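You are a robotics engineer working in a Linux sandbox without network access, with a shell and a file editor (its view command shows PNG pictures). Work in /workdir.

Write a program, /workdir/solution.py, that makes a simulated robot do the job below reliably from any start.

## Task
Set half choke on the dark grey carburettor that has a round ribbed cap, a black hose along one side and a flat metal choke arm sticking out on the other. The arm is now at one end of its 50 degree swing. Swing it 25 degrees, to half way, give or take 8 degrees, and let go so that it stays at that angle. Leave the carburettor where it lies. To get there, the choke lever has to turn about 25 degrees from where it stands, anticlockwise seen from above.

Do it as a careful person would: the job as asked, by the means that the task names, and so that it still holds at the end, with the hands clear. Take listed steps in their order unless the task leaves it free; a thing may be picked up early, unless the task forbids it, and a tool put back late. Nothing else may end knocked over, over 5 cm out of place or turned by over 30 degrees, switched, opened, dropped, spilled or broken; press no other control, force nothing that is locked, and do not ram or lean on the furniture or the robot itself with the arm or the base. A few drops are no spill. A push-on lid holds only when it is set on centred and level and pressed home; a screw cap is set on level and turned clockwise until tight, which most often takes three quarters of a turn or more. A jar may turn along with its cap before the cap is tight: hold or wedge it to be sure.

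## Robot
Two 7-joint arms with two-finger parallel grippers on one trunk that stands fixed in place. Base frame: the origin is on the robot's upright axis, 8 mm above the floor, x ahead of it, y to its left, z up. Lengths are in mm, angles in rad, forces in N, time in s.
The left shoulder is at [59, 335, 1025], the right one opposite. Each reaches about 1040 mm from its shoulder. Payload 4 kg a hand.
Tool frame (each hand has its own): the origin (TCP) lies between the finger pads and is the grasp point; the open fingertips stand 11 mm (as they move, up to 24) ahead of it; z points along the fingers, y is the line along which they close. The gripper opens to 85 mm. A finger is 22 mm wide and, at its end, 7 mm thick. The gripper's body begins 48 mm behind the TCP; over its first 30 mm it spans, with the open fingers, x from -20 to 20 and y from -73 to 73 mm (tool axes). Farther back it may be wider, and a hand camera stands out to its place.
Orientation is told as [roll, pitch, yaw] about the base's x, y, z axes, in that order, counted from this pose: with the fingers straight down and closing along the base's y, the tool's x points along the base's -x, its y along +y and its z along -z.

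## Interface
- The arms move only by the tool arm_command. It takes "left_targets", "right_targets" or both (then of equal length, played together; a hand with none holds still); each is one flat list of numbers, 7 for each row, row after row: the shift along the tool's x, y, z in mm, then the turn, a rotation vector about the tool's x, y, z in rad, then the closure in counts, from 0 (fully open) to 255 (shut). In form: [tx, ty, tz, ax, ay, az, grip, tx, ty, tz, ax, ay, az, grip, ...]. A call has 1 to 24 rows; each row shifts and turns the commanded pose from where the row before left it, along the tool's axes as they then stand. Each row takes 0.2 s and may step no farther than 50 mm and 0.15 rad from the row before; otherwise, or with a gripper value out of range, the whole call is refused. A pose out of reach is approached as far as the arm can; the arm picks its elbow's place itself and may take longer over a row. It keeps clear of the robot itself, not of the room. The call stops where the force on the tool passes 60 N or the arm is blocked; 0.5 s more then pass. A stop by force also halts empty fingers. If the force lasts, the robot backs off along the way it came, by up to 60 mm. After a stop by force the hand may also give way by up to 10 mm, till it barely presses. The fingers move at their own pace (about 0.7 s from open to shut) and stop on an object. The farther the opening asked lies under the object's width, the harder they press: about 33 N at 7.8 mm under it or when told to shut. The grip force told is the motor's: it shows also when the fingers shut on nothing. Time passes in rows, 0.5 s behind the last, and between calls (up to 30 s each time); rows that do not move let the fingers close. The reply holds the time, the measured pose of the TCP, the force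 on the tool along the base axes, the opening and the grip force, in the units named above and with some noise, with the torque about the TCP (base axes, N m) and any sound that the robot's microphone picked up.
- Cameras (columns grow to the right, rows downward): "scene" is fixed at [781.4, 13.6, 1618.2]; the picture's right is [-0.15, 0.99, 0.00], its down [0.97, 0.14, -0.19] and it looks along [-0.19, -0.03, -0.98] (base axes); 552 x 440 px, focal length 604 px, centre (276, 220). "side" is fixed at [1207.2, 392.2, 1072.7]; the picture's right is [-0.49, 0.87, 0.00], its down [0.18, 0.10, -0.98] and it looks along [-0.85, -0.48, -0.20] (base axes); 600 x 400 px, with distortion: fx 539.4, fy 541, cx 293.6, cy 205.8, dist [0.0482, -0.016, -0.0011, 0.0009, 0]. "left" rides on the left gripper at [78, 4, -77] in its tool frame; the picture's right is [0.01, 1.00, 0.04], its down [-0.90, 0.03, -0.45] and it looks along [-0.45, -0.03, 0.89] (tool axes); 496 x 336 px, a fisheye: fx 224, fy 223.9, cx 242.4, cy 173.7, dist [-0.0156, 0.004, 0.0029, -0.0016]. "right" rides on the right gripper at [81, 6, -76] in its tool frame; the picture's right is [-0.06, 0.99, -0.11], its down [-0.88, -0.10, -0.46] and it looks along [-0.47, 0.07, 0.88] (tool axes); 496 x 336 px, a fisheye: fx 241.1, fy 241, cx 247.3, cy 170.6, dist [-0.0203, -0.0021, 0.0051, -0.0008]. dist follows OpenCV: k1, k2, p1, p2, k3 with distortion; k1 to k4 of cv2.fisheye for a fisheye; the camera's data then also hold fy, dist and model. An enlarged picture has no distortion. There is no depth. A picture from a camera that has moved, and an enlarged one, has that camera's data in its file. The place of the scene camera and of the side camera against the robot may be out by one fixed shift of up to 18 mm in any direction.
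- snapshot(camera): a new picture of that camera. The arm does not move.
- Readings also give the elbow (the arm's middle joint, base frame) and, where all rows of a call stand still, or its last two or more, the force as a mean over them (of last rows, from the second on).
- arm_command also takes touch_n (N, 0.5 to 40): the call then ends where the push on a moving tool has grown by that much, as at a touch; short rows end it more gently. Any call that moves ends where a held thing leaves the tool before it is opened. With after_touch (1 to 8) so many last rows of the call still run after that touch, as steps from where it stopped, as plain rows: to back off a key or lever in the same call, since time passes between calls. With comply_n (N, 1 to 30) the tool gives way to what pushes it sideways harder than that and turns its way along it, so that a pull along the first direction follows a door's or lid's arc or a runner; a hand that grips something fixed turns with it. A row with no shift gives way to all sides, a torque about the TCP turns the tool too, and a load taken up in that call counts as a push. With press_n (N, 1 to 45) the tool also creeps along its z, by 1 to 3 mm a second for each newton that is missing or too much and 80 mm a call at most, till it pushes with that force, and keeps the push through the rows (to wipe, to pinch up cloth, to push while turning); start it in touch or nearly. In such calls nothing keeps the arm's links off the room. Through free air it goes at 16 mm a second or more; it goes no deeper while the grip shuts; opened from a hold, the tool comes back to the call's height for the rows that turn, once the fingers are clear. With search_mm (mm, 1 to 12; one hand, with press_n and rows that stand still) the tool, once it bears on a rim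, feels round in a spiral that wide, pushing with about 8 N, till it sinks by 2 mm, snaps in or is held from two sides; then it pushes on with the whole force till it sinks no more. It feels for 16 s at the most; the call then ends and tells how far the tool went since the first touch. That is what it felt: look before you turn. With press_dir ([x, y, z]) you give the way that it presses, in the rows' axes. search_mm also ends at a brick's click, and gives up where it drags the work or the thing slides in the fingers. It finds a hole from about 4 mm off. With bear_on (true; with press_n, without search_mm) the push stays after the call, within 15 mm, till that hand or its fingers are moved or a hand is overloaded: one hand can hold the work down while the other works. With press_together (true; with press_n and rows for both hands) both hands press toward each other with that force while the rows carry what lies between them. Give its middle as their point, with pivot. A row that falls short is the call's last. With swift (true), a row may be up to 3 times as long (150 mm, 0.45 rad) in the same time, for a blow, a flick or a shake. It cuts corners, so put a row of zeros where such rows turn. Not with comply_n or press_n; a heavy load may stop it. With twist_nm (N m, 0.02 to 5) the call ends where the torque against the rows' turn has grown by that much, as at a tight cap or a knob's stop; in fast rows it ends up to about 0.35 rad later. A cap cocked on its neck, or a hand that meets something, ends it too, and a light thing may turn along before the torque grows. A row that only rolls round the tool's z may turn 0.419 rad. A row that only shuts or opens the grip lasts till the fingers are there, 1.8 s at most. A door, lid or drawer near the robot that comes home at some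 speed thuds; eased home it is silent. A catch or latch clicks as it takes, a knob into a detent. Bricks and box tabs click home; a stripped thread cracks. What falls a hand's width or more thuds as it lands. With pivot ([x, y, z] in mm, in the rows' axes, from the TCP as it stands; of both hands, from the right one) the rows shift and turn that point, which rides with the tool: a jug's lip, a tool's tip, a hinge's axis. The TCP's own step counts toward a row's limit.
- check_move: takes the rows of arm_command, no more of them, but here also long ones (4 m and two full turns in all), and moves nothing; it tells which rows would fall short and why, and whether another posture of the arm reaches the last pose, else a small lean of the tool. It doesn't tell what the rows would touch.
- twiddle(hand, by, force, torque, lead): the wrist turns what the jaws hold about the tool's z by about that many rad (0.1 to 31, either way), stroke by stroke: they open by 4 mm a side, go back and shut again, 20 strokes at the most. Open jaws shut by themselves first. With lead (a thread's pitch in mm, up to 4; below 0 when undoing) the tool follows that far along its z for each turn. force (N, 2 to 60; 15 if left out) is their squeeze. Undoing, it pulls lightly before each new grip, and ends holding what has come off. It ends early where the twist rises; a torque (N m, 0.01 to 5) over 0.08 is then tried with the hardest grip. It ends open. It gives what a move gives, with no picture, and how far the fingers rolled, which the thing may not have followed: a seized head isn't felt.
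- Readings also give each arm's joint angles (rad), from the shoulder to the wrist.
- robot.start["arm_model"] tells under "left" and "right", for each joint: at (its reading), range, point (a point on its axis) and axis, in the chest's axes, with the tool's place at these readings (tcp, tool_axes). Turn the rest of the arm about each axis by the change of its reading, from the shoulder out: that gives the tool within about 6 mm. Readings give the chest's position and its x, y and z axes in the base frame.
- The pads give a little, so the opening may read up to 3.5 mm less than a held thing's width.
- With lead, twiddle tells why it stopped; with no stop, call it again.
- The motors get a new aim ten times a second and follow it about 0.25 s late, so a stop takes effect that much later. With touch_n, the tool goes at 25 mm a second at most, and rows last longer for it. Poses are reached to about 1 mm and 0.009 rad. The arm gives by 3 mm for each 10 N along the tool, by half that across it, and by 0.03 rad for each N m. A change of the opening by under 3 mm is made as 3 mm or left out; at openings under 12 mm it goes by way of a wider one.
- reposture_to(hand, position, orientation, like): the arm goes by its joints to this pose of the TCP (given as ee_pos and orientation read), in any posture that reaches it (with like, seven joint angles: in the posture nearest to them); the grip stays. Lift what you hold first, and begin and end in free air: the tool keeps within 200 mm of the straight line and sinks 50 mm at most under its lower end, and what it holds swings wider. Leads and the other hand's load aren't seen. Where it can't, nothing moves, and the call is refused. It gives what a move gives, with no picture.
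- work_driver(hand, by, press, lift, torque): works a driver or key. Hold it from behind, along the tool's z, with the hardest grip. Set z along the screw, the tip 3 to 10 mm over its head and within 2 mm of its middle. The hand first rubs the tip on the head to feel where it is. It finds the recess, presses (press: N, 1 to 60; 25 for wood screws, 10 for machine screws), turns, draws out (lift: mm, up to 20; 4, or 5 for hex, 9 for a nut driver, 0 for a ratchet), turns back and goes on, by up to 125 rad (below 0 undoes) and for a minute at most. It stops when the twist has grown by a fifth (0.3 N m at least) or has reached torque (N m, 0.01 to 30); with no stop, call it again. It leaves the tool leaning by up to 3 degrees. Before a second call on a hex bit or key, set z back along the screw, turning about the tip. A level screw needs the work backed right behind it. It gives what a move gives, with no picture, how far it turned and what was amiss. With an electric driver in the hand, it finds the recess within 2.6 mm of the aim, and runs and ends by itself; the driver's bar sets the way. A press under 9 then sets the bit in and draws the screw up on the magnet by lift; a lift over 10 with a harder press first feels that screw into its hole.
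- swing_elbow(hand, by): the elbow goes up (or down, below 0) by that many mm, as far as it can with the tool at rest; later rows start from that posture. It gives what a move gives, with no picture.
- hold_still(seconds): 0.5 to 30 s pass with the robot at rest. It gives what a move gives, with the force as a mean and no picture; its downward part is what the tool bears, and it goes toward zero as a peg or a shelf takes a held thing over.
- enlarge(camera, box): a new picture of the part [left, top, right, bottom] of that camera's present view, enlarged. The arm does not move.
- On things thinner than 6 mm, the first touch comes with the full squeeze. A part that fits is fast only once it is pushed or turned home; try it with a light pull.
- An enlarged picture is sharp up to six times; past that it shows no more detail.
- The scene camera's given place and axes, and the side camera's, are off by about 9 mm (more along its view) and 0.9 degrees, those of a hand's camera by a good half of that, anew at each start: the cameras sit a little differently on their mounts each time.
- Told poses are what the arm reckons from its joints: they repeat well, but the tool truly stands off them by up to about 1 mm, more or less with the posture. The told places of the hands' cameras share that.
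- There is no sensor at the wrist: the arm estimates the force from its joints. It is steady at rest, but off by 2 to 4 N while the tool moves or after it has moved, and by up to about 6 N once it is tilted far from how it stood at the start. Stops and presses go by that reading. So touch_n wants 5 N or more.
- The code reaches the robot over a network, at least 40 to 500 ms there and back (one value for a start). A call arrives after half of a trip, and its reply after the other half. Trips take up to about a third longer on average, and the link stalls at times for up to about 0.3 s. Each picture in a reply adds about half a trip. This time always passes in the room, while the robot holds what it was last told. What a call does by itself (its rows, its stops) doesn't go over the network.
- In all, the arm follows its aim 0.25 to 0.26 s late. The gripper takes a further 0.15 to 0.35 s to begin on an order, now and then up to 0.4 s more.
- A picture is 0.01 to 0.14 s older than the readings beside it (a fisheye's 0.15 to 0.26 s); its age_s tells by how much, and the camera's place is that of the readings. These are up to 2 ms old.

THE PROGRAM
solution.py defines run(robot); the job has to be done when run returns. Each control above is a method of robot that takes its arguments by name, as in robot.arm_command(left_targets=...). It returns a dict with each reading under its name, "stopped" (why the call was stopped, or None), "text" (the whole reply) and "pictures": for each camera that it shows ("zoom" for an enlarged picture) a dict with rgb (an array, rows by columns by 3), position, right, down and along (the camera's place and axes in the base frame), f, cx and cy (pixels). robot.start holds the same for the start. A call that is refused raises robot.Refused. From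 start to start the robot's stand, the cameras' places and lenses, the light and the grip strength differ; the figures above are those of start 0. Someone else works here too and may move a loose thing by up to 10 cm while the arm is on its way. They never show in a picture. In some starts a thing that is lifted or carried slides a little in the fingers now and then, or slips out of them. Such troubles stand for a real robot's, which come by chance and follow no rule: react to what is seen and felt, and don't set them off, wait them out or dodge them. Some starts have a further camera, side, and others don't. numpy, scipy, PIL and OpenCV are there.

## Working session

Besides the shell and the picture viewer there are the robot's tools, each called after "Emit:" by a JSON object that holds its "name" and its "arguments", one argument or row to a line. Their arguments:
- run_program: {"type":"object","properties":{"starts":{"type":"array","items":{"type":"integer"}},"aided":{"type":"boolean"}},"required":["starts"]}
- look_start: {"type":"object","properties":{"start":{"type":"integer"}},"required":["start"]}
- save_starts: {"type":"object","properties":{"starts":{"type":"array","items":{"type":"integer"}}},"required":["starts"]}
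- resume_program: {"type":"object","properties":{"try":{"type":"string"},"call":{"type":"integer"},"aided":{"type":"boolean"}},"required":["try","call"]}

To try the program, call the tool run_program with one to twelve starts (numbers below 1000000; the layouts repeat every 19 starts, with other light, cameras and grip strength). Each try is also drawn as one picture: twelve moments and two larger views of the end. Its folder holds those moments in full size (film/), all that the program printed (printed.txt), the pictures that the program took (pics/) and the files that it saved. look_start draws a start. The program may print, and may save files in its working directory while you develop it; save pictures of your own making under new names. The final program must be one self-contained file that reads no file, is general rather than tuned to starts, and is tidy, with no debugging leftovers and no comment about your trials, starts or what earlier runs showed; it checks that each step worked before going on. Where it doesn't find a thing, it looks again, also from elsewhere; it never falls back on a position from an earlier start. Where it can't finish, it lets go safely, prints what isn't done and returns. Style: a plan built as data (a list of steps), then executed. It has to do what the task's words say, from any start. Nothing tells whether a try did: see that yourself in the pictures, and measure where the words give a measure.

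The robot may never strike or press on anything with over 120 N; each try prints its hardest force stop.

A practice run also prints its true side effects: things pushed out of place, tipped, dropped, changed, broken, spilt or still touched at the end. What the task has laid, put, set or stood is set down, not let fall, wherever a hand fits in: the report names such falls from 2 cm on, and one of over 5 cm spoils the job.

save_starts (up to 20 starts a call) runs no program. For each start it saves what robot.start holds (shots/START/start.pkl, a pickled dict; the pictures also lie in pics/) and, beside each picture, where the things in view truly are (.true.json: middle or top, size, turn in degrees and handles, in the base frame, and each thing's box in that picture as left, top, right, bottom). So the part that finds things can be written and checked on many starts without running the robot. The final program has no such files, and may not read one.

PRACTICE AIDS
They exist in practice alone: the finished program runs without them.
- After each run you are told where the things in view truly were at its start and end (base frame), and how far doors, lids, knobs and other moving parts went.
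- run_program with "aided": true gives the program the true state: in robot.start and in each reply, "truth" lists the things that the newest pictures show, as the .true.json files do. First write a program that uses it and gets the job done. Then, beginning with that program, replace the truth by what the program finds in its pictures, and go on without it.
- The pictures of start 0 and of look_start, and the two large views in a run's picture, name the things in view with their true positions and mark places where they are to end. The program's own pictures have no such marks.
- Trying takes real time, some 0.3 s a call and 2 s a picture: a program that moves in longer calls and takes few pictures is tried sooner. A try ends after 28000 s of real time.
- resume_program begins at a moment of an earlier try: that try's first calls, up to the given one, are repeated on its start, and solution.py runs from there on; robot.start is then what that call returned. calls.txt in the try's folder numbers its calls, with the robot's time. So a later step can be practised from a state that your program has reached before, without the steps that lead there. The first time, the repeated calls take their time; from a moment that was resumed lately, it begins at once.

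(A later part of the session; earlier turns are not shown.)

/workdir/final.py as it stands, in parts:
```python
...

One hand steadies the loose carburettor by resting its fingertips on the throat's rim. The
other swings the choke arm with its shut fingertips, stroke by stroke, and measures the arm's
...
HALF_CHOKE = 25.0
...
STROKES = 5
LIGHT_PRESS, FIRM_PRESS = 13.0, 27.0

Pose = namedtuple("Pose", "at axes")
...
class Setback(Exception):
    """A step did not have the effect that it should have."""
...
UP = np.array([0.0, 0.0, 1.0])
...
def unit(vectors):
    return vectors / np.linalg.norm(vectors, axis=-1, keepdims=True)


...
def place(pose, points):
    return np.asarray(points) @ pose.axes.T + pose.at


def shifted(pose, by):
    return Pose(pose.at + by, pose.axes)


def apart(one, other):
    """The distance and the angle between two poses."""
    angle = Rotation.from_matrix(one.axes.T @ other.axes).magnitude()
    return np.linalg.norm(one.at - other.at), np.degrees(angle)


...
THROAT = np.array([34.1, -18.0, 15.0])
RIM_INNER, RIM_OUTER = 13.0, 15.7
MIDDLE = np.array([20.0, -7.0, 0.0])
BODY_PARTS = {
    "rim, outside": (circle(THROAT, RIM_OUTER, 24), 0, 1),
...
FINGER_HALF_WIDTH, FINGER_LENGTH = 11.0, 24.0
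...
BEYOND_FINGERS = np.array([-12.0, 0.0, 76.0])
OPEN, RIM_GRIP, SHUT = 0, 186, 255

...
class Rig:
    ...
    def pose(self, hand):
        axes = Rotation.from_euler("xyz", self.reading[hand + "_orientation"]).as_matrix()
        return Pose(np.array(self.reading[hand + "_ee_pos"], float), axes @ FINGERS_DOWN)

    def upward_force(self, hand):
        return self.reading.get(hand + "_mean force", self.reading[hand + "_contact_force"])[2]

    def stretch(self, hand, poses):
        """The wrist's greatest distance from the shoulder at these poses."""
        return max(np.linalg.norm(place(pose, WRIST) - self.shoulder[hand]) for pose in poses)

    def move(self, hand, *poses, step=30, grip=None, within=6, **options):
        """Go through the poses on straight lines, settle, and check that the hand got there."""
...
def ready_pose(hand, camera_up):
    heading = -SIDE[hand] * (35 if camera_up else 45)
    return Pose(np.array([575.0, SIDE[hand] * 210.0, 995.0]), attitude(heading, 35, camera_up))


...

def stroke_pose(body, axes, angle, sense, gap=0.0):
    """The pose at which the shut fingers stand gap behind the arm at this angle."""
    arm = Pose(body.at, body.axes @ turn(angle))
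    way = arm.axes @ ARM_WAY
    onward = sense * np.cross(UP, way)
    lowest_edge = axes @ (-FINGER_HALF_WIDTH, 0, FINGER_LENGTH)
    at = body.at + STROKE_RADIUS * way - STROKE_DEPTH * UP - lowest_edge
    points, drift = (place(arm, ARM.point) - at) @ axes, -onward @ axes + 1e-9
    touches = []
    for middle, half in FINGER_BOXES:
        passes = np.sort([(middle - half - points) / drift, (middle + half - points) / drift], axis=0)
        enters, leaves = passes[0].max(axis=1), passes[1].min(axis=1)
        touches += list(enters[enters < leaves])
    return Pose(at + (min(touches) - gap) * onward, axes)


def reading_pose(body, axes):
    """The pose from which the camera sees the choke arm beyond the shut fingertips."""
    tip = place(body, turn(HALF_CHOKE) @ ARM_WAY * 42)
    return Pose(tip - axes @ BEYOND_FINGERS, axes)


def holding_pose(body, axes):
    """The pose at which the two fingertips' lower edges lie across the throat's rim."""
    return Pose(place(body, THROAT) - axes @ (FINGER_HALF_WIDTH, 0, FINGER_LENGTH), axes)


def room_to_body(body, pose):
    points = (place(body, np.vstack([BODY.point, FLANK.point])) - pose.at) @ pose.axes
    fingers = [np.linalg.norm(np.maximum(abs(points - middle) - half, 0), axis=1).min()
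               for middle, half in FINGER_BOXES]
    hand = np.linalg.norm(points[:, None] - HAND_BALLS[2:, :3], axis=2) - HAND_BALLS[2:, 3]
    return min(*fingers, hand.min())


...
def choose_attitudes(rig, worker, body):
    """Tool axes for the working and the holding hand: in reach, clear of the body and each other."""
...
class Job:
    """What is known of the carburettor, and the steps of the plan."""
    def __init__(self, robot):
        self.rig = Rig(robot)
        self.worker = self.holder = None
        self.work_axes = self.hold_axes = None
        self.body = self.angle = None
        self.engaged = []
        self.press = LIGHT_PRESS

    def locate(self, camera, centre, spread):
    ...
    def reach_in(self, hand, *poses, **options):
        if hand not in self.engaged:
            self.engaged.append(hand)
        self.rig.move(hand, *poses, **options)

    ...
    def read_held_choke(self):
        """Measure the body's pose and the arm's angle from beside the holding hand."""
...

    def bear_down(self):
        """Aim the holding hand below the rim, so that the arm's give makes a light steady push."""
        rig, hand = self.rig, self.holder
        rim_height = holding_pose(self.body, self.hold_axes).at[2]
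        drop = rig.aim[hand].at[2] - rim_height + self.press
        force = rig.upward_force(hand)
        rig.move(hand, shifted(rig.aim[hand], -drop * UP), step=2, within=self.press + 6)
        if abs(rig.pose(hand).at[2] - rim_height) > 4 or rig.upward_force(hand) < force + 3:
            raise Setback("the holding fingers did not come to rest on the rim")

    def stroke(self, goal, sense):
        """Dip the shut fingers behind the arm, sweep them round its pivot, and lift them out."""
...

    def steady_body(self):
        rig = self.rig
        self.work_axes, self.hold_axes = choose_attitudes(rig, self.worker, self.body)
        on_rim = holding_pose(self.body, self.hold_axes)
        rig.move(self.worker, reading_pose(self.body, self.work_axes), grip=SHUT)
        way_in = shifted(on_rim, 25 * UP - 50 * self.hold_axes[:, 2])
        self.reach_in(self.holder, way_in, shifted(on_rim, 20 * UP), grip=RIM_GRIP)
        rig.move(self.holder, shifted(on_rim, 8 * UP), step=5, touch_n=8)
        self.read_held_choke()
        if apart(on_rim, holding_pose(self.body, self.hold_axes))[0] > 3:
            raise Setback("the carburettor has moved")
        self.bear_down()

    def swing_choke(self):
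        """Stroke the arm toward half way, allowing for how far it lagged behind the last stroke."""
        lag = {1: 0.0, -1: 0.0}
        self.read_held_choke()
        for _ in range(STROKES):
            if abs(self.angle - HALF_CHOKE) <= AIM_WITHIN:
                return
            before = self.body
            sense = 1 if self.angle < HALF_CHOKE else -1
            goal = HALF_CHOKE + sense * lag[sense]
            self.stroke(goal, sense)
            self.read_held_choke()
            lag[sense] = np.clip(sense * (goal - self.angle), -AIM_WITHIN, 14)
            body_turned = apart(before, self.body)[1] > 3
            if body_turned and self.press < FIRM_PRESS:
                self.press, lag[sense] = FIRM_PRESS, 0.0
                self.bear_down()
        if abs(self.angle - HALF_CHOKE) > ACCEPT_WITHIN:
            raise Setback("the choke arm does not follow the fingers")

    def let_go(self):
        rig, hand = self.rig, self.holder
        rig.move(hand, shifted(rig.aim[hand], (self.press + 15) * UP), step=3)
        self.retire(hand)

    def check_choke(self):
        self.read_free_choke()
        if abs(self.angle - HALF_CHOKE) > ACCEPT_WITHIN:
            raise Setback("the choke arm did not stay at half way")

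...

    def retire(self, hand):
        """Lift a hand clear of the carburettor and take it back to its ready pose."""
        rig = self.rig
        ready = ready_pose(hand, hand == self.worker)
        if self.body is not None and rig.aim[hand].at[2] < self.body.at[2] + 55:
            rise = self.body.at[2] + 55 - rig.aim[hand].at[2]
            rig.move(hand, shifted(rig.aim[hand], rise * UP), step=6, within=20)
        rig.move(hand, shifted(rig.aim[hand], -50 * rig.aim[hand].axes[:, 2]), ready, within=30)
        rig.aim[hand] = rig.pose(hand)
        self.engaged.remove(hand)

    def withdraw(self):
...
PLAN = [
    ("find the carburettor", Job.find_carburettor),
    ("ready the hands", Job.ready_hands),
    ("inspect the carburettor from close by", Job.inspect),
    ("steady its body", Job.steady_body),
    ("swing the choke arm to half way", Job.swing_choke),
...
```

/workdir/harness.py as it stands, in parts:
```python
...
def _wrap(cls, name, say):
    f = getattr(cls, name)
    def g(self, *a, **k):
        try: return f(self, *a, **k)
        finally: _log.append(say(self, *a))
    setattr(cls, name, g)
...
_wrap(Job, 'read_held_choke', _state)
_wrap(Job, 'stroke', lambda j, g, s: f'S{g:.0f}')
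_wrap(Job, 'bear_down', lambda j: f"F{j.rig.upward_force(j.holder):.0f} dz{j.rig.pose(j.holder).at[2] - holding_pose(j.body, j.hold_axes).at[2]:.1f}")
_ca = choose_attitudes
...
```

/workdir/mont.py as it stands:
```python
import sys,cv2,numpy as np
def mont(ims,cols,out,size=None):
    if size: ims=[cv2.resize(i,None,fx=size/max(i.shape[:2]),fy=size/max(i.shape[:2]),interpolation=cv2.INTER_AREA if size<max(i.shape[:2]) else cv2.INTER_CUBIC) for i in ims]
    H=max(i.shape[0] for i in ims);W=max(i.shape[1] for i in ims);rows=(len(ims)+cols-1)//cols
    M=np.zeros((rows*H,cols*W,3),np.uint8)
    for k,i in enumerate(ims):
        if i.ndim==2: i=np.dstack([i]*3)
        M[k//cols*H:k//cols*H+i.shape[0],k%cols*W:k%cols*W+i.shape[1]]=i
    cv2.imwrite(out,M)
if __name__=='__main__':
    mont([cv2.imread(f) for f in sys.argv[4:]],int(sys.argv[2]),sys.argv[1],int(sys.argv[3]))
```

Emit:
{"name": "run_program", "arguments": {
  "starts": [5,6,7,10,11,12,13,14,15,16,17,18]
}}

```text
start 5: the program ran to its end; ended at 78 s after 38 calls; force stops 0; side effects: none; picture: runs/013_start5/film.png
truly, at the start (base frame, mm): choke lever middle [796.0, 38.0, 841.0], turned to 0.0 degrees (shut 0.0, open 50.0); ribbed carburettor cap middle [765.0, -2.0, 816.0], turned -84.0 degrees; idle screw middle [793.0, -27.0, 824.0], turned to 0.0 degrees (shut 0.0, open 720.0); wire brush middle [819.0, 390.0, 804.0], turned -105.0 degrees; choke plate middle [828.0, 2.0, 841.0], turned to 0.0 degrees (shut 0.0, open 85.0)
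truly, at the end (base frame, mm): choke lever middle [786.0, 37.0, 841.0], turned to 25.7 degrees (shut 0.0, open 50.0); idle screw middle [793.0, -27.0, 824.0], turned to 0.0 degrees (shut 0.0, open 720.0); ribbed carburettor cap middle [765.0, -2.0, 816.0], turned -84.0 degrees; wire brush middle [819.0, 390.0, 804.0], turned -105.0 degrees; choke plate middle [828.0, 3.0, 841.0], turned to 43.7 degrees (shut 0.0, open 85.0); slide in the throat middle [818.0, 2.0, 816.0], slid to 0.0 (shut 0.0, open 1.0); lever-choke carburettor middle [821.0, 6.0, 820.0], turned -84.0 degrees
truly, parts that move: choke lever turns from 0 (shut) to 50 (open) degrees: 0 at the start, 0 to 25.7 on the way, 25.7 at the end; idle screw turns from 0 (shut) to 720 (open) degrees: 0 at the start, 0 to 0 on the way, 0 at the end; choke plate turns from 0 (shut) to 85 (open) degrees: 0 at the start, 0 to 43.7 on the way, 43.7 at the end; slide in the throat slides from 0 (shut) to 1 (open) mm: 0 at the start, 0 to 0 on the way, 0 at the end
Half choke is set: the arm stands at 26.0 degrees.
y6.1 a=0.0; -73,55/71,55 y6.4 a=0.2; F15 dz2.2 y6.3 a=0.4; S25 y6.4 a=25.4; y6.1 a=26.0; T0.41 A0.71 joint margin 0.62

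start 6: the program ran to its end; ended at 82 s after 38 calls; force stops 0; side effects: none; picture: runs/013_start6/film.png
truly, at the start (base frame, mm): choke lever middle [749.0, 26.0, 840.0], turned to 0.0 degrees (shut 0.0, open 50.0); wire brush middle [786.0, 349.0, 803.0], turned -111.0 degrees; small cleaning brush middle [909.0, 386.0, 791.0], turned -70.0 degrees; ribbed carburettor cap middle [717.0, -12.0, 815.0], turned -86.0 degrees; idle screw middle [743.0, -39.0, 823.0], turned to 0.0 degrees (shut 0.0, open 720.0); choke plate middle [779.0, -10.0, 840.0], turned to 0.0 degrees (shut 0.0, open 85.0); slide in the throat middle [769.0, -10.0, 815.0], slid to 0.0 (shut 0.0, open 1.0); lever-choke carburettor middle [772.0, -7.0, 819.0], turned -86.0 degrees
truly, at the end (base frame, mm): choke lever middle [740.0, 26.0, 840.0], turned to 25.0 degrees (shut 0.0, open 50.0); idle screw middle [743.0, -39.0, 823.0], turned to 0.0 degrees (shut 0.0, open 720.0); wire brush middle [786.0, 349.0, 803.0], turned -111.0 degrees; ribbed carburettor cap middle [717.0, -12.0, 815.0], turned -86.0 degrees; choke plate middle [779.0, -10.0, 840.0], turned to 42.5 degrees (shut 0.0, open 85.0); slide in the throat middle [769.0, -10.0, 815.0], slid to 0.0 (shut 0.0, open 1.0); lever-choke carburettor middle [773.0, -7.0, 819.0], turned -86.0 degrees; small cleaning brush middle [909.0, 386.0, 791.0], turned -70.0 degrees
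truly, parts that move: choke lever turns from 0 (shut) to 50 (open) degrees: 0 at the start, 0 to 25 on the way, 25 at the end; idle screw turns from 0 (shut) to 720 (open) degrees: 0 at the start, 0 to 0 on the way, 0 at the end; choke plate turns from 0 (shut) to 85 (open) degrees: 0 at the start, 0 to 42.5 on the way, 42.5 at the end; slide in the throat slides from 0 (shut) to 1 (open) mm: 0 at the start, 0 to 0 on the way, 0 at the end
Half choke is set: the arm stands at 25.6 degrees.
y3.7 a=0.0; -71,50/82,55 y4.1 a=0.4; F14 dz0.2 y4.0 a=0.4; S25 y4.1 a=25.0; y3.7 a=25.6; T0.47 A0.79 joint margin 0.62

start 7: the program ran to its end; ended at 82 s after 38 calls; force stops 0; side effects: none; picture: runs/013_start7/film.png
truly, at the start (base frame, mm): choke lever middle [788.0, -40.0, 846.0], turned to 0.0 degrees (shut 0.0, open 50.0); ribbed carburettor cap middle [754.0, -76.0, 821.0], turned -90.0 degrees; idle screw middle [779.0, -104.0, 829.0], turned to 0.0 degrees (shut 0.0, open 720.0); choke plate middle [817.0, -78.0, 846.0], turned to 0.0 degrees (shut 0.0, open 85.0); slide in the throat middle [807.0, -77.0, 821.0], slid to 0.0 (shut 0.0, open 1.0); lever-choke carburettor middle [810.0, -74.0, 825.0], turned -90.0 degrees
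truly, at the end (base frame, mm): choke lever middle [779.0, -39.0, 846.0], turned to 25.2 degrees (shut 0.0, open 50.0); ribbed carburettor cap middle [754.0, -76.0, 821.0], turned -90.0 degrees; idle screw middle [779.0, -104.0, 829.0], turned to 0.0 degrees (shut 0.0, open 720.0); choke plate middle [817.0, -78.0, 846.0], turned to 42.9 degrees (shut 0.0, open 85.0); slide in the throat middle [807.0, -77.0, 821.0], slid to 0.0 (shut 0.0, open 1.0); lever-choke carburettor middle [810.0, -74.0, 825.0], turned -90.0 degrees; wire brush middle [851.0, 270.0, 809.0], turned -65.0 degrees
truly, parts that move: choke lever turns from 0 (shut) to 50 (open) degrees: 0 at the start, 0 to 25.2 on the way, 25.2 at the end; idle screw turns from 0 (shut) to 720 (open) degrees: 0 at the start, 0 to 0 on the way, 0 at the end; choke plate turns from 0 (shut) to 85 (open) degrees: 0 at the start, 0 to 42.9 on the way, 42.9 at the end; slide in the throat slides from 0 (shut) to 1 (open) mm: 0 at the start, 0 to 0 on the way, 0 at the end
Half choke is set: the arm stands at 25.6 degrees.
y0.4 a=0.0; -74,55/71,55 y0.8 a=0.6; F14 dz0.2 y0.7 a=0.6; S25 y0.7 a=25.2; y0.4 a=25.6; T0.41 A0.74 joint margin 0.63

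start 10: the program ran to its end; ended at 78 s after 38 calls; force stops 0; side effects: none; picture: runs/013_start10/film.png
truly, at the start (base frame, mm): choke lever middle [764.0, -150.0, 833.0], turned to 0.0 degrees (shut 0.0, open 50.0); idle screw middle [746.0, -213.0, 816.0], turned to 0.0 degrees (shut 0.0, open 720.0); ribbed carburettor cap middle [725.0, -182.0, 808.0], turned -97.0 degrees; choke plate middle [787.0, -191.0, 833.0], turned to 0.0 degrees (shut 0.0, open 85.0); slide in the throat middle [777.0, -189.0, 808.0], slid to 0.0 (shut 0.0, open 1.0); lever-choke carburettor middle [781.0, -187.0, 812.0], turned -97.0 degrees; wire brush middle [885.0, 187.0, 796.0], turned -125.0 degrees
truly, at the end (base frame, mm): choke lever middle [755.0, -148.0, 833.0], turned to 25.2 degrees (shut 0.0, open 50.0); ribbed carburettor cap middle [725.0, -182.0, 808.0], turned -97.0 degrees; idle screw middle [746.0, -213.0, 816.0], turned to 0.0 degrees (shut 0.0, open 720.0); choke plate middle [787.0, -191.0, 833.0], turned to 42.9 degrees (shut 0.0, open 85.0); slide in the throat middle [777.0, -189.0, 808.0], slid to 0.0 (shut 0.0, open 1.0); lever-choke carburettor middle [781.0, -187.0, 812.0], turned -97.0 degrees; wire brush middle [885.0, 187.0, 796.0], turned -125.0 degrees
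truly, parts that move: choke lever turns from 0 (shut) to 50 (open) degrees: 0 at the start, 0 to 25.2 on the way, 25.2 at the end; idle screw turns from 0 (shut) to 720 (open) degrees: 0 at the start, 0 to 0 on the way, 0 at the end; choke plate turns from 0 (shut) to 85 (open) degrees: 0 at the start, 0 to 42.9 on the way, 42.9 at the end; slide in the throat slides from 0 (shut) to 1 (open) mm: 0 at the start, 0 to 0 on the way, 0 at the end
Half choke is set: the arm stands at 26.0 degrees.
y-7.0 a=0.2; -71,55/73,55 y-6.7 a=0.4; F19 dz1.4 y-6.8 a=0.4; S25 y-6.8 a=25.8; y-7.0 a=26.0; T0.45 A0.72 joint margin 0.63

start 11: the program ran to its end; ended at 81 s after 38 calls; force stops 0; side effects: none; picture: runs/013_start11/film.png
truly, at the start (base frame, mm): choke lever middle [764.0, 55.0, 837.0], turned to 0.0 degrees (shut 0.0, open 50.0); ribbed carburettor cap middle [732.0, 17.0, 812.0], turned -87.0 degrees; idle screw middle [757.0, -10.0, 820.0], turned to 0.0 degrees (shut 0.0, open 720.0); choke plate middle [794.0, 18.0, 837.0], turned to 0.0 degrees (shut 0.0, open 85.0); slide in the throat middle [784.0, 18.0, 812.0], slid to 0.0 (shut 0.0, open 1.0); lever-choke carburettor middle [787.0, 22.0, 816.0], turned -87.0 degrees; wire brush middle [821.0, 381.0, 800.0], turned -67.0 degrees
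truly, at the end (base frame, mm): choke lever middle [754.0, 55.0, 837.0], turned to 26.2 degrees (shut 0.0, open 50.0); ribbed carburettor cap middle [731.0, 17.0, 812.0], turned -87.0 degrees; idle screw middle [757.0, -10.0, 820.0], turned to 0.0 degrees (shut 0.0, open 720.0); choke plate middle [794.0, 18.0, 837.0], turned to 44.5 degrees (shut 0.0, open 85.0); slide in the throat middle [784.0, 18.0, 812.0], slid to 0.0 (shut 0.0, open 1.0); lever-choke carburettor middle [787.0, 22.0, 816.0], turned -87.0 degrees; wire brush middle [821.0, 381.0, 800.0], turned -67.0 degrees
truly, parts that move: choke lever turns from 0 (shut) to 50 (open) degrees: 0 at the start, 0 to 26.2 on the way, 26.2 at the end; idle screw turns from 0 (shut) to 720 (open) degrees: 0 at the start, 0 to 0 on the way, 0 at the end; choke plate turns from 0 (shut) to 85 (open) degrees: 0 at the start, 0 to 44.5 on the way, 44.5 at the end; slide in the throat slides from 0 (shut) to 1 (open) mm: 0 at the start, 0 to 0 on the way, 0 at the end
Half choke is set: the arm stands at 26.4 degrees.
y3.4 a=-0.2; -68,50/78,55 y3.8 a=0.0; F17 dz1.2 y3.8 a=0.0; S25 y3.8 a=25.8; y3.4 a=26.4; T0.39 A0.75 joint margin 0.63

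start 12: the program ran to its end; ended at 75 s after 38 calls; force stops 0; side effects: none; picture: runs/013_start12/film.png
truly, at the start (base frame, mm): choke lever middle [809.0, 31.0, 834.0], turned to 0.0 degrees (shut 0.0, open 50.0); ribbed carburettor cap middle [777.0, -7.0, 809.0], turned -86.0 degrees; idle screw middle [804.0, -34.0, 817.0], turned to 0.0 degrees (shut 0.0, open 720.0); choke plate middle [840.0, -5.0, 834.0], turned to 0.0 degrees (shut 0.0, open 85.0); slide in the throat middle [830.0, -5.0, 809.0], slid to 0.0 (shut 0.0, open 1.0); wire brush middle [840.0, 370.0, 797.0], turned -101.0 degrees; lever-choke carburettor middle [833.0, -2.0, 813.0], turned -86.0 degrees
truly, at the end (base frame, mm): choke lever middle [800.0, 31.0, 834.0], turned to 24.2 degrees (shut 0.0, open 50.0); idle screw middle [804.0, -34.0, 817.0], turned to 0.0 degrees (shut 0.0, open 720.0); ribbed carburettor cap middle [777.0, -7.0, 809.0], turned -86.0 degrees; wire brush middle [840.0, 370.0, 797.0], turned -101.0 degrees; choke plate middle [840.0, -5.0, 834.0], turned to 41.1 degrees (shut 0.0, open 85.0); slide in the throat middle [830.0, -5.0, 809.0], slid to 0.0 (shut 0.0, open 1.0); lever-choke carburettor middle [833.0, -2.0, 813.0], turned -86.0 degrees
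truly, parts that move: choke lever turns from 0 (shut) to 50 (open) degrees: 0 at the start, 0 to 24.2 on the way, 24.2 at the end; idle screw turns from 0 (shut) to 720 (open) degrees: 0 at the start, 0 to 0 on the way, 0 at the end; choke plate turns from 0 (shut) to 85 (open) degrees: 0 at the start, 0 to 41.1 on the way, 41.1 at the end; slide in the throat slides from 0 (shut) to 1 (open) mm: 0 at the start, 0 to 0 on the way, 0 at the end
Half choke is set: the arm stands at 24.8 degrees.
y3.4 a=0.0; -69,55/70,60 y3.5 a=0.8; F15 dz-0.2 y3.4 a=1.0; S25 y3.4 a=25.0; y3.3 a=24.8; T0.38 A0.77 joint margin 0.63

start 13: the program ran to its end; ended at 168 s after 76 calls; force stops 0; side effects: none; picture: runs/013_start13/film.png
truly, at the start (base frame, mm): choke lever middle [741.0, 33.0, 827.0], turned to 0.0 degrees (shut 0.0, open 50.0); wire brush middle [803.0, 340.0, 790.0], turned -60.0 degrees; ribbed carburettor cap middle [707.0, -4.0, 802.0], turned -89.0 degrees; idle screw middle [732.0, -31.0, 810.0], turned to 0.0 degrees (shut 0.0, open 720.0); choke plate middle [770.0, -5.0, 827.0], turned to 0.0 degrees (shut 0.0, open 85.0); slide in the throat middle [760.0, -4.0, 802.0], slid to 0.0 (shut 0.0, open 1.0); lever-choke carburettor middle [763.0, -1.0, 806.0], turned -89.0 degrees; small cleaning brush middle [889.0, 432.0, 779.0], turned -83.0 degrees
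truly, at the end (base frame, mm): choke lever middle [715.0, 22.0, 827.0], turned to 24.9 degrees (shut 0.0, open 50.0); idle screw middle [728.0, -41.0, 810.0], turned to 0.0 degrees (shut 0.0, open 720.0); ribbed carburettor cap middle [698.0, -19.0, 802.0], turned -77.0 degrees; choke plate middle [760.0, -8.0, 827.0], turned to 42.3 degrees (shut 0.0, open 85.0); slide in the throat middle [750.0, -9.0, 802.0], slid to 0.0 (shut 0.0, open 1.0); wire brush middle [803.0, 340.0, 790.0], turned -60.0 degrees; lever-choke carburettor middle [753.0, -5.0, 806.0], turned -77.0 degrees; small cleaning brush middle [889.0, 432.0, 779.0], turned -83.0 degrees
truly, parts that move: choke lever turns from 0 (shut) to 50 (open) degrees: 0 at the start, 0 to 24.9 on the way, 24.9 at the end; idle screw turns from 0 (shut) to 720 (open) degrees: 0 at the start, 0 to 0 on the way, 0 at the end; choke plate turns from 0 (shut) to 85 (open) degrees: 0 at the start, 0 to 42.3 on the way, 42.3 at the end; slide in the throat slides from 0 (shut) to 1 (open) mm: 0 at the start, 0 to 0 on the way, 0 at the end
Could not swing the choke arm to half way: the holding fingers did not come to rest on the rim
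Half choke is set: the arm stands at 25.2 degrees.
y0.8 a=0.6; -70,50/82,55 y1.0 a=0.8; F13 dz0.0 y1.0 a=0.8; S25 y3.4 a=14.8; S35 y7.8 a=11.6; F22 dz-6.3 y7.4 a=10.8; -71,50/82,55 y7.5 a=10.8; F24 dz-3.6 y7.4 a=21.4; S25 y7.4 a=25.4; y12.2 a=25.2; T0.41 A0.75 joint margin 0.62

start 14: the program ran to its end; ended at 75 s after 38 calls; force stops 0; side effects: none; picture: runs/013_start14/film.png
truly, at the start (base frame, mm): choke lever middle [736.0, -16.0, 830.0], turned to 0.0 degrees (shut 0.0, open 50.0); idle screw middle [724.0, -80.0, 813.0], turned to 0.0 degrees (shut 0.0, open 720.0); ribbed carburettor cap middle [700.0, -51.0, 805.0], turned -92.0 degrees; choke plate middle [763.0, -55.0, 830.0], turned to 0.0 degrees (shut 0.0, open 85.0); wire brush middle [810.0, 313.0, 793.0], turned -111.0 degrees; slide in the throat middle [753.0, -54.0, 805.0], slid to 0.0 (shut 0.0, open 1.0); lever-choke carburettor middle [756.0, -51.0, 809.0], turned -92.0 degrees
truly, at the end (base frame, mm): choke lever middle [727.0, -15.0, 830.0], turned to 24.6 degrees (shut 0.0, open 50.0); idle screw middle [724.0, -80.0, 813.0], turned to 0.0 degrees (shut 0.0, open 720.0); ribbed carburettor cap middle [700.0, -51.0, 805.0], turned -92.0 degrees; choke plate middle [763.0, -55.0, 830.0], turned to 41.9 degrees (shut 0.0, open 85.0); slide in the throat middle [753.0, -54.0, 805.0], slid to 0.0 (shut 0.0, open 1.0); wire brush middle [810.0, 313.0, 793.0], turned -111.0 degrees; lever-choke carburettor middle [756.0, -51.0, 809.0], turned -92.0 degrees; small cleaning brush middle [905.0, 367.0, 781.0], turned -85.0 degrees
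truly, parts that move: choke lever turns from 0 (shut) to 50 (open) degrees: 0 at the start, 0 to 24.6 on the way, 24.6 at the end; idle screw turns from 0 (shut) to 720 (open) degrees: 0 at the start, 0 to 0 on the way, 0 at the end; choke plate turns from 0 (shut) to 85 (open) degrees: 0 at the start, 0 to 41.9 on the way, 41.9 at the end; slide in the throat slides from 0 (shut) to 1 (open) mm: 0 at the start, 0 to 0 on the way, 0 at the end
Half choke is set: the arm stands at 25.2 degrees.
y-2.0 a=0.2; -69,50/84,55 y-1.9 a=0.8; F15 dz-0.2 y-1.9 a=0.8; S25 y-1.8 a=25.2; y-2.0 a=25.2; T0.48 A0.71 joint margin 0.63

start 15: the program ran to its end; ended at 77 s after 38 calls; force stops 0; side effects: none; picture: runs/013_start15/film.png
truly, at the start (base frame, mm): choke lever middle [790.0, -12.0, 829.0], turned to 0.0 degrees (shut 0.0, open 50.0); ribbed carburettor cap middle [754.0, -47.0, 804.0], turned -92.0 degrees; idle screw middle [778.0, -76.0, 812.0], turned to 0.0 degrees (shut 0.0, open 720.0); choke plate middle [817.0, -51.0, 829.0], turned to 0.0 degrees (shut 0.0, open 85.0); slide in the throat middle [807.0, -50.0, 804.0], slid to 0.0 (shut 0.0, open 1.0); lever-choke carburettor middle [810.0, -47.0, 808.0], turned -92.0 degrees; wire brush middle [854.0, 354.0, 792.0], turned -52.0 degrees
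truly, at the end (base frame, mm): choke lever middle [781.0, -11.0, 829.0], turned to 25.6 degrees (shut 0.0, open 50.0); idle screw middle [778.0, -76.0, 812.0], turned to 0.0 degrees (shut 0.0, open 720.0); ribbed carburettor cap middle [754.0, -47.0, 804.0], turned -92.0 degrees; choke plate middle [817.0, -51.0, 829.0], turned to 43.5 degrees (shut 0.0, open 85.0); slide in the throat middle [807.0, -50.0, 804.0], slid to 0.0 (shut 0.0, open 1.0); lever-choke carburettor middle [810.0, -47.0, 808.0], turned -92.0 degrees; wire brush middle [854.0, 354.0, 792.0], turned -52.0 degrees
truly, parts that move: choke lever turns from 0 (shut) to 50 (open) degrees: 0 at the start, 0 to 25.6 on the way, 25.6 at the end; idle screw turns from 0 (shut) to 720 (open) degrees: 0 at the start, 0 to 0 on the way, 0 at the end; choke plate turns from 0 (shut) to 85 (open) degrees: 0 at the start, 0 to 43.5 on the way, 43.5 at the end; slide in the throat slides from 0 (shut) to 1 (open) mm: 0 at the start, 0 to 0 on the way, 0 at the end
Half choke is set: the arm stands at 26.2 degrees.
y-2.3 a=0.2; -72,55/73,55 y-1.9 a=0.6; F13 dz-0.8 y-2.0 a=0.8; S25 y-2.0 a=26.0; y-2.3 a=26.2; T0.42 A0.74 joint margin 0.62

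start 16: the program ran to its end; ended at 81 s after 38 calls; force stops 0; side effects: none; picture: runs/013_start16/film.png
truly, at the start (base frame, mm): choke lever middle [740.0, -26.0, 841.0], turned to 0.0 degrees (shut 0.0, open 50.0); ribbed carburettor cap middle [704.0, -61.0, 816.0], turned -92.0 degrees; idle screw middle [728.0, -90.0, 824.0], turned to 0.0 degrees (shut 0.0, open 720.0); choke plate middle [767.0, -66.0, 841.0], turned to 0.0 degrees (shut 0.0, open 85.0); slide in the throat middle [757.0, -65.0, 816.0], slid to 0.0 (shut 0.0, open 1.0); lever-choke carburettor middle [760.0, -62.0, 820.0], turned -92.0 degrees
truly, at the end (base frame, mm): choke lever middle [732.0, -25.0, 841.0], turned to 24.3 degrees (shut 0.0, open 50.0); idle screw middle [728.0, -90.0, 824.0], turned to 0.0 degrees (shut 0.0, open 720.0); ribbed carburettor cap middle [704.0, -61.0, 816.0], turned -92.0 degrees; choke plate middle [767.0, -66.0, 841.0], turned to 41.3 degrees (shut 0.0, open 85.0); slide in the throat middle [757.0, -65.0, 816.0], slid to 0.0 (shut 0.0, open 1.0); wire brush middle [808.0, 274.0, 804.0], turned -94.0 degrees; lever-choke carburettor middle [761.0, -62.0, 820.0], turned -92.0 degrees; small cleaning brush middle [928.0, 363.0, 792.0], turned -93.0 degrees
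truly, parts that move: choke lever turns from 0 (shut) to 50 (open) degrees: 0 at the start, 0 to 24.3 on the way, 24.3 at the end; idle screw turns from 0 (shut) to 720 (open) degrees: 0 at the start, 0 to 0 on the way, 0 at the end; choke plate turns from 0 (shut) to 85 (open) degrees: 0 at the start, 0 to 41.3 on the way, 41.3 at the end; slide in the throat slides from 0 (shut) to 1 (open) mm: 0 at the start, 0 to 0 on the way, 0 at the end
Half choke is set: the arm stands at 24.6 degrees.
y-2.5 a=0.2; -70,50/83,55 y-2.2 a=0.6; F15 dz0.0 y-2.3 a=0.6; S25 y-2.2 a=24.6; y-2.6 a=24.6; T0.48 A0.72 joint margin 0.62

start 17: the program ran to its end; ended at 77 s after 38 calls; force stops 0; side effects: none; picture: runs/013_start17/film.png
truly, at the start (base frame, mm): choke lever middle [785.0, -25.0, 831.0], turned to 0.0 degrees (shut 0.0, open 50.0); ribbed carburettor cap middle [749.0, -60.0, 806.0], turned -92.0 degrees; idle screw middle [772.0, -89.0, 814.0], turned to 0.0 degrees (shut 0.0, open 720.0); wire brush middle [861.0, 292.0, 794.0], turned -109.0 degrees; choke plate middle [811.0, -65.0, 831.0], turned to 0.0 degrees (shut 0.0, open 85.0); slide in the throat middle [801.0, -63.0, 806.0], slid to 0.0 (shut 0.0, open 1.0); lever-choke carburettor middle [805.0, -60.0, 810.0], turned -92.0 degrees
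truly, at the end (base frame, mm): choke lever middle [775.0, -24.0, 831.0], turned to 27.6 degrees (shut 0.0, open 50.0); idle screw middle [772.0, -89.0, 814.0], turned to 0.0 degrees (shut 0.0, open 720.0); ribbed carburettor cap middle [749.0, -60.0, 806.0], turned -93.0 degrees; choke plate middle [811.0, -64.0, 831.0], turned to 46.9 degrees (shut 0.0, open 85.0); slide in the throat middle [801.0, -63.0, 806.0], slid to 0.0 (shut 0.0, open 1.0); wire brush middle [861.0, 292.0, 794.0], turned -109.0 degrees; lever-choke carburettor middle [805.0, -60.0, 810.0], turned -93.0 degrees
truly, parts that move: choke lever turns from 0 (shut) to 50 (open) degrees: 0 at the start, 0 to 27.6 on the way, 27.6 at the end; idle screw turns from 0 (shut) to 720 (open) degrees: 0 at the start, 0 to 0 on the way, 0 at the end; choke plate turns from 0 (shut) to 85 (open) degrees: 0 at the start, 0 to 46.9 on the way, 46.9 at the end; slide in the throat slides from 0 (shut) to 1 (open) mm: 0 at the start, 0 to 0 on the way, 0 at the end
Half choke is set: the arm stands at 27.4 degrees.
y-2.2 a=-0.2; -73,50/72,55 y-2.1 a=-0.2; F16 dz3.3 y-2.1 a=-0.4; S25 y-2.1 a=27.4; y-2.3 a=27.4; T0.35 A0.72 joint margin 0.63

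start 18: the program ran to its end; ended at 107 s after 54 calls; force stops 0; side effects: none; picture: runs/013_start18/film.png
truly, at the start (base frame, mm): choke lever middle [795.0, -55.0, 836.0], turned to 0.0 degrees (shut 0.0, open 50.0); ribbed carburettor cap middle [759.0, -89.0, 811.0], turned -94.0 degrees; idle screw middle [781.0, -119.0, 819.0], turned to 0.0 degrees (shut 0.0, open 720.0); choke plate middle [821.0, -95.0, 836.0], turned to 0.0 degrees (shut 0.0, open 85.0); slide in the throat middle [811.0, -94.0, 811.0], slid to 0.0 (shut 0.0, open 1.0); lever-choke carburettor middle [815.0, -91.0, 815.0], turned -94.0 degrees
truly, at the end (base frame, mm): choke lever middle [786.0, -54.0, 836.0], turned to 25.9 degrees (shut 0.0, open 50.0); idle screw middle [781.0, -119.0, 819.0], turned to 0.0 degrees (shut 0.0, open 720.0); ribbed carburettor cap middle [759.0, -89.0, 811.0], turned -94.0 degrees; choke plate middle [821.0, -95.0, 836.0], turned to 44.1 degrees (shut 0.0, open 85.0); slide in the throat middle [811.0, -94.0, 811.0], slid to 0.0 (shut 0.0, open 1.0); lever-choke carburettor middle [815.0, -91.0, 815.0], turned -94.0 degrees; wire brush middle [902.0, 282.0, 799.0], turned -100.0 degrees
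truly, parts that move: choke lever turns from 0 (shut) to 50 (open) degrees: 0 at the start, 0 to 29.9 on the way, 25.9 at the end; idle screw turns from 0 (shut) to 720 (open) degrees: 0 at the start, 0 to 0 on the way, 0 at the end; choke plate turns from 0 (shut) to 85 (open) degrees: 0 at the start, 0 to 50.8 on the way, 44.1 at the end; slide in the throat slides from 0 (shut) to 1 (open) mm: 0 at the start, 0 to 0 on the way, 0 at the end
Half choke is set: the arm stands at 26.4 degrees.
y-3.5 a=0.2; -69,55/70,55 y-3.1 a=0.8; F11 dz-1.5 y-3.0 a=0.8; S25 y-3.0 a=18.0; S32 y-3.0 a=29.8; S25 y-3.0 a=25.8; y-3.6 a=26.4; T0.44 A0.72 joint margin 0.62
```

```bash
cd /workdir && python3 mont.py my/m.png 4 400 $(ls runs/013_start13/pics/*zoom.png | tail -n +4 | head -11); cut -c1-60 runs/013_start13/calls.txt | sed -n 17,45p | tr '\n' ';'
```

```text
17 47.0 s arm_command;18 47.4 s snapshot;19 47.9 s enlarge;20 52.8 s arm_command;21 54.7 s arm_command;22 55.1 s snapshot;23 55.5 s enlarge;24 58.0 s arm_command;25 60.5 s arm_command;26 64.9 s arm_command;27 66.7 s arm_command;28 68.5 s arm_command;29 70.6 s arm_command;30 70.9 s snapshot;31 71.4 s enlarge;32 73.7 s arm_command;33 76.2 s arm_command;34 80.2 s arm_command;35 82.0 s arm_command;36 83.9 s arm_command;37 85.9 s arm_command;38 86.2 s snapshot;39 86.7 s enlarge;40 89.8 s arm_command;41 94.0 s arm_command;42 96.8 s arm_command;43 100.5 s arm_command;44 100.8 s snapshot;45 102.9 s enlarge;
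```

View /workdir/my/m.png

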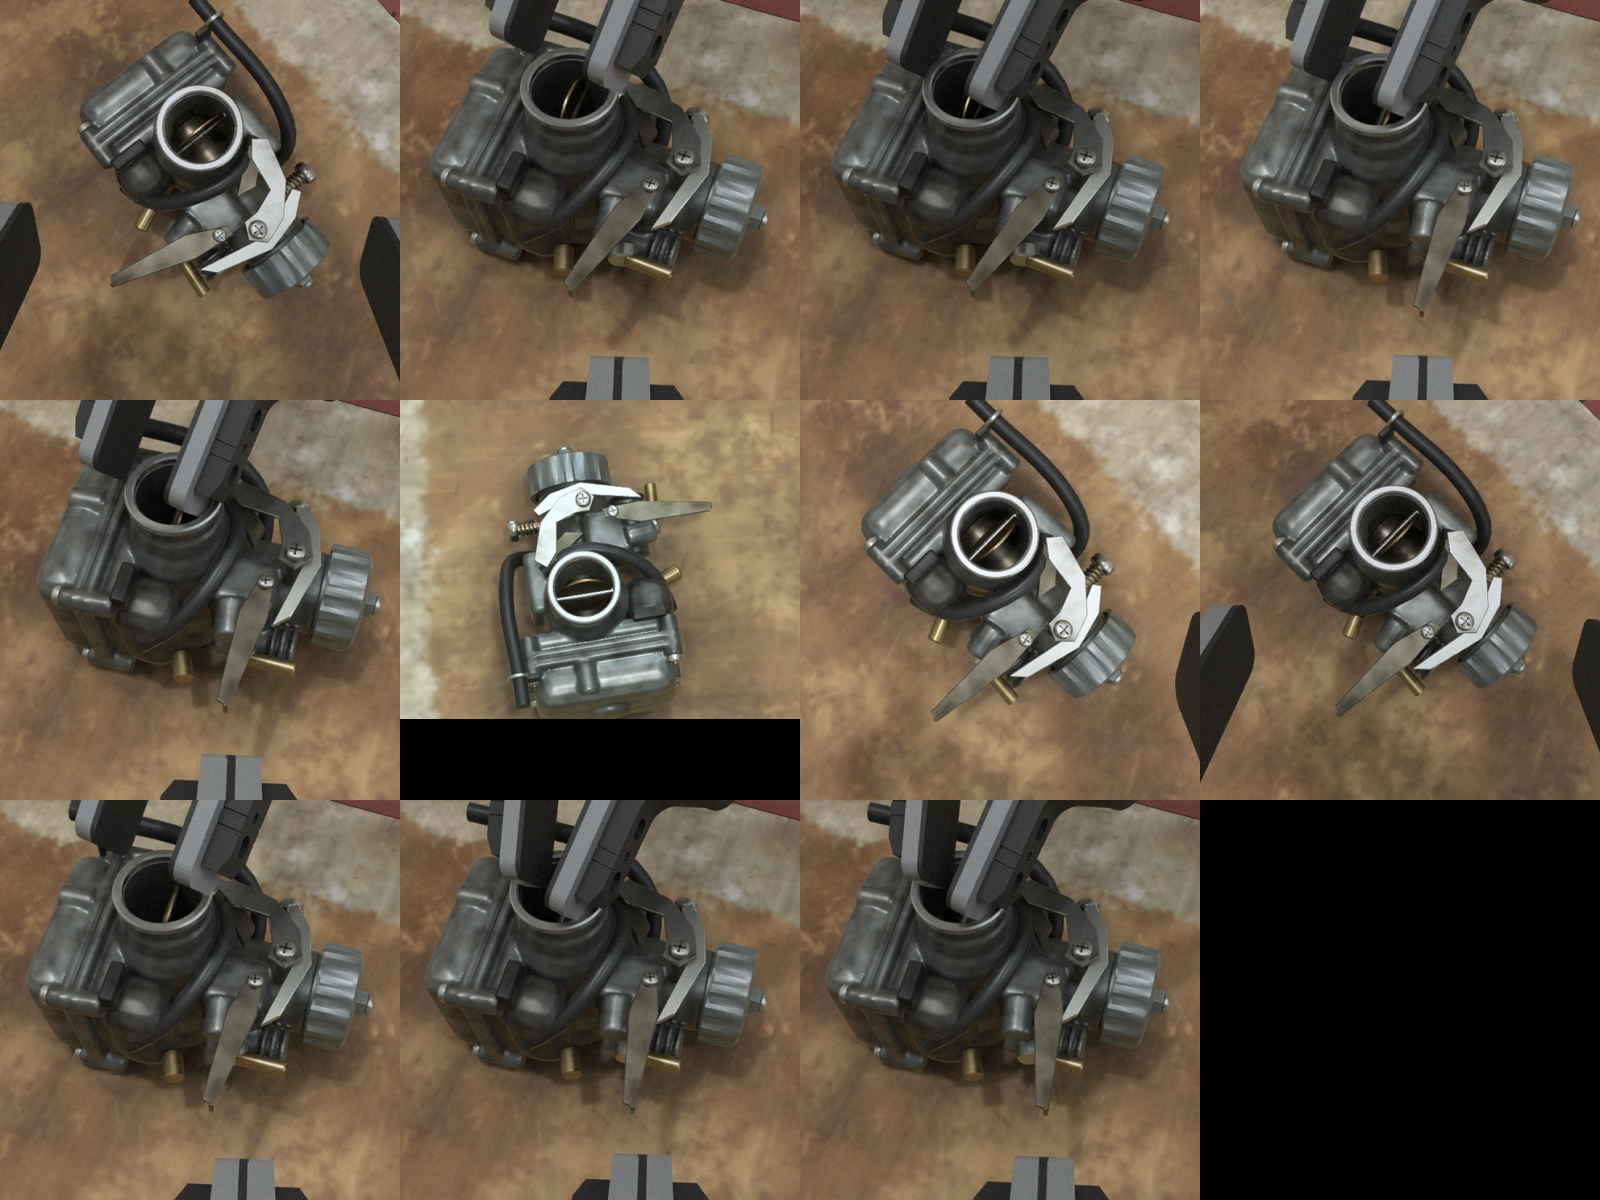

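```bash
cd /workdir && cp final.py final_v2.py && python3 - <<'E'
s=open('final.py').read()
def rep(a,b):
    global s
    assert s.count(a)==1,a
    s=s.replace(a,b)
def between(a,b,new):
    global s
    i=s.index(a); j=s.index(b,i) if b else len(s)
    s=s[:i]+new+s[j:]
between('One hand steadies','"""\nfrom','''One hand steadies the loose carburettor by the outside of its throat, clear of the choke plate
within. The other swings the choke arm with its shut fingertips and measures the arm's angle
against the body with its camera after each stroke. Lengths are in mm, angles in degrees.
''')
rep("LIGHT_PRESS, FIRM_PRESS = 13.0, 27.0\n","")
rep("        self.press = LIGHT_PRESS\n","")
rep("OPEN, RIM_GRIP, SHUT = 0, 186, 255","OPEN, ROUND_THROAT, ON_THROAT, SHUT = 0, 118, 184, 255")
between('    def upward_force','    def stretch','''    def width(self, hand):
        return self.reading[hand + "_width"]

''')
between('def holding_pose','def room_to_body','''def holding_pose(body, axes):
    """The pose at which the fingertips stand on both sides of the throat, below its rim."""
    lowest_edge = place(body, THROAT) - HOLD_DEPTH * UP + 3 * unit(axes[:, 2] * (1, 1, 0))
    return Pose(lowest_edge - axes @ (FINGER_HALF_WIDTH, 0, FINGER_LENGTH), axes)


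''')
rep("RIM_INNER, RIM_OUTER = 13.0, 15.7\n","RIM_INNER, RIM_OUTER = 13.0, 15.7\nHOLD_DEPTH = 11.0\n")
between('    def bear_down','    def stroke','')
between('    def steady_body','    def swing_choke','''    def steady_body(self):
        rig, hand = self.rig, self.holder
        self.work_axes, self.hold_axes = choose_attitudes(rig, self.worker, self.body)
        hold = holding_pose(self.body, self.hold_axes)
        rig.move(self.worker, reading_pose(self.body, self.work_axes), grip=SHUT)
        way_in = shifted(hold, 30 * UP - 50 * hold.axes[:, 2])
        self.reach_in(hand, way_in, shifted(hold, 25 * UP), grip=ROUND_THROAT)
        self.read_held_choke()
        if apart(hold, holding_pose(self.body, hold.axes))[0] > 3.5:
            raise Setback("the carburettor has moved")
        rig.move(hand, hold, step=5, within=3, touch_n=8)
        rig.move(hand, hold, grip=ON_THROAT)
        if abs(rig.width(hand) - 2 * RIM_OUTER) > 4:
            raise Setback("the fingers did not close on the throat")

''')
s=s.replace("self.work_axes, self.hold_axes = choose","self.work_axes, hold_axes = choose").replace("holding_pose(self.body, self.hold_axes)","holding_pose(self.body, hold_axes)").replace("self.work_axes = self.hold_axes = None","self.work_axes = None")
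between('            body_turned =','        if abs(self.angle - HALF_CHOKE) > ACCEPT','''            if apart(before, self.body)[1] > 4:
                raise Setback("the carburettor turned in the holding hand")
''')
between('    def let_go','    def check_choke','''    def let_go(self):
        self.retire(self.holder)

''')
between('    def retire','        rig.aim[hand] = rig.pose','''    def retire(self, hand):
        """Release what a hand holds, lift it clear and take it back to its ready pose."""
        rig = self.rig
        if rig.grip[hand] == ON_THROAT:
            rig.move(hand, rig.aim[hand], grip=ROUND_THROAT, within=20)
        rise = 0 if self.body is None else self.body.at[2] + 60 - rig.aim[hand].at[2]
        if rise > 0:
            rig.move(hand, shifted(rig.aim[hand], rise * UP), step=6, within=20)
        back = shifted(rig.aim[hand], -50 * rig.aim[hand].axes[:, 2])
        rig.move(hand, back, ready_pose(hand, hand == self.worker), within=30)
''')
open('final.py','w').write(s)
s=open('harness.py').read()
between("_wrap(Job, 'bear_down'","_ca =","""_wrap(Job, 'steady_body', lambda j: f"W{j.rig.width(j.holder):.1f}/{j.rig.reading[j.holder+'_grip_force']:.0f} F{np.round(j.rig.reading[j.holder+'_contact_force'])}")
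PLAN[3] = (PLAN[3][0], Job.steady_body)
""")
rep("lambda j, g, s: f'S{g:.0f}')","lambda j, g, s: f'S{g:.0f} z{j.body.at[2]:.1f}')")
open('harness.py','w').write(s)
E
cat final.py harness.py > solution.py; python3 -c "import solution"; grep -n "hold_axes\|press" final.py
```

```text
625:        self.work_axes, hold_axes = choose_attitudes(rig, self.worker, self.body)
626:        hold = holding_pose(self.body, hold_axes)
```

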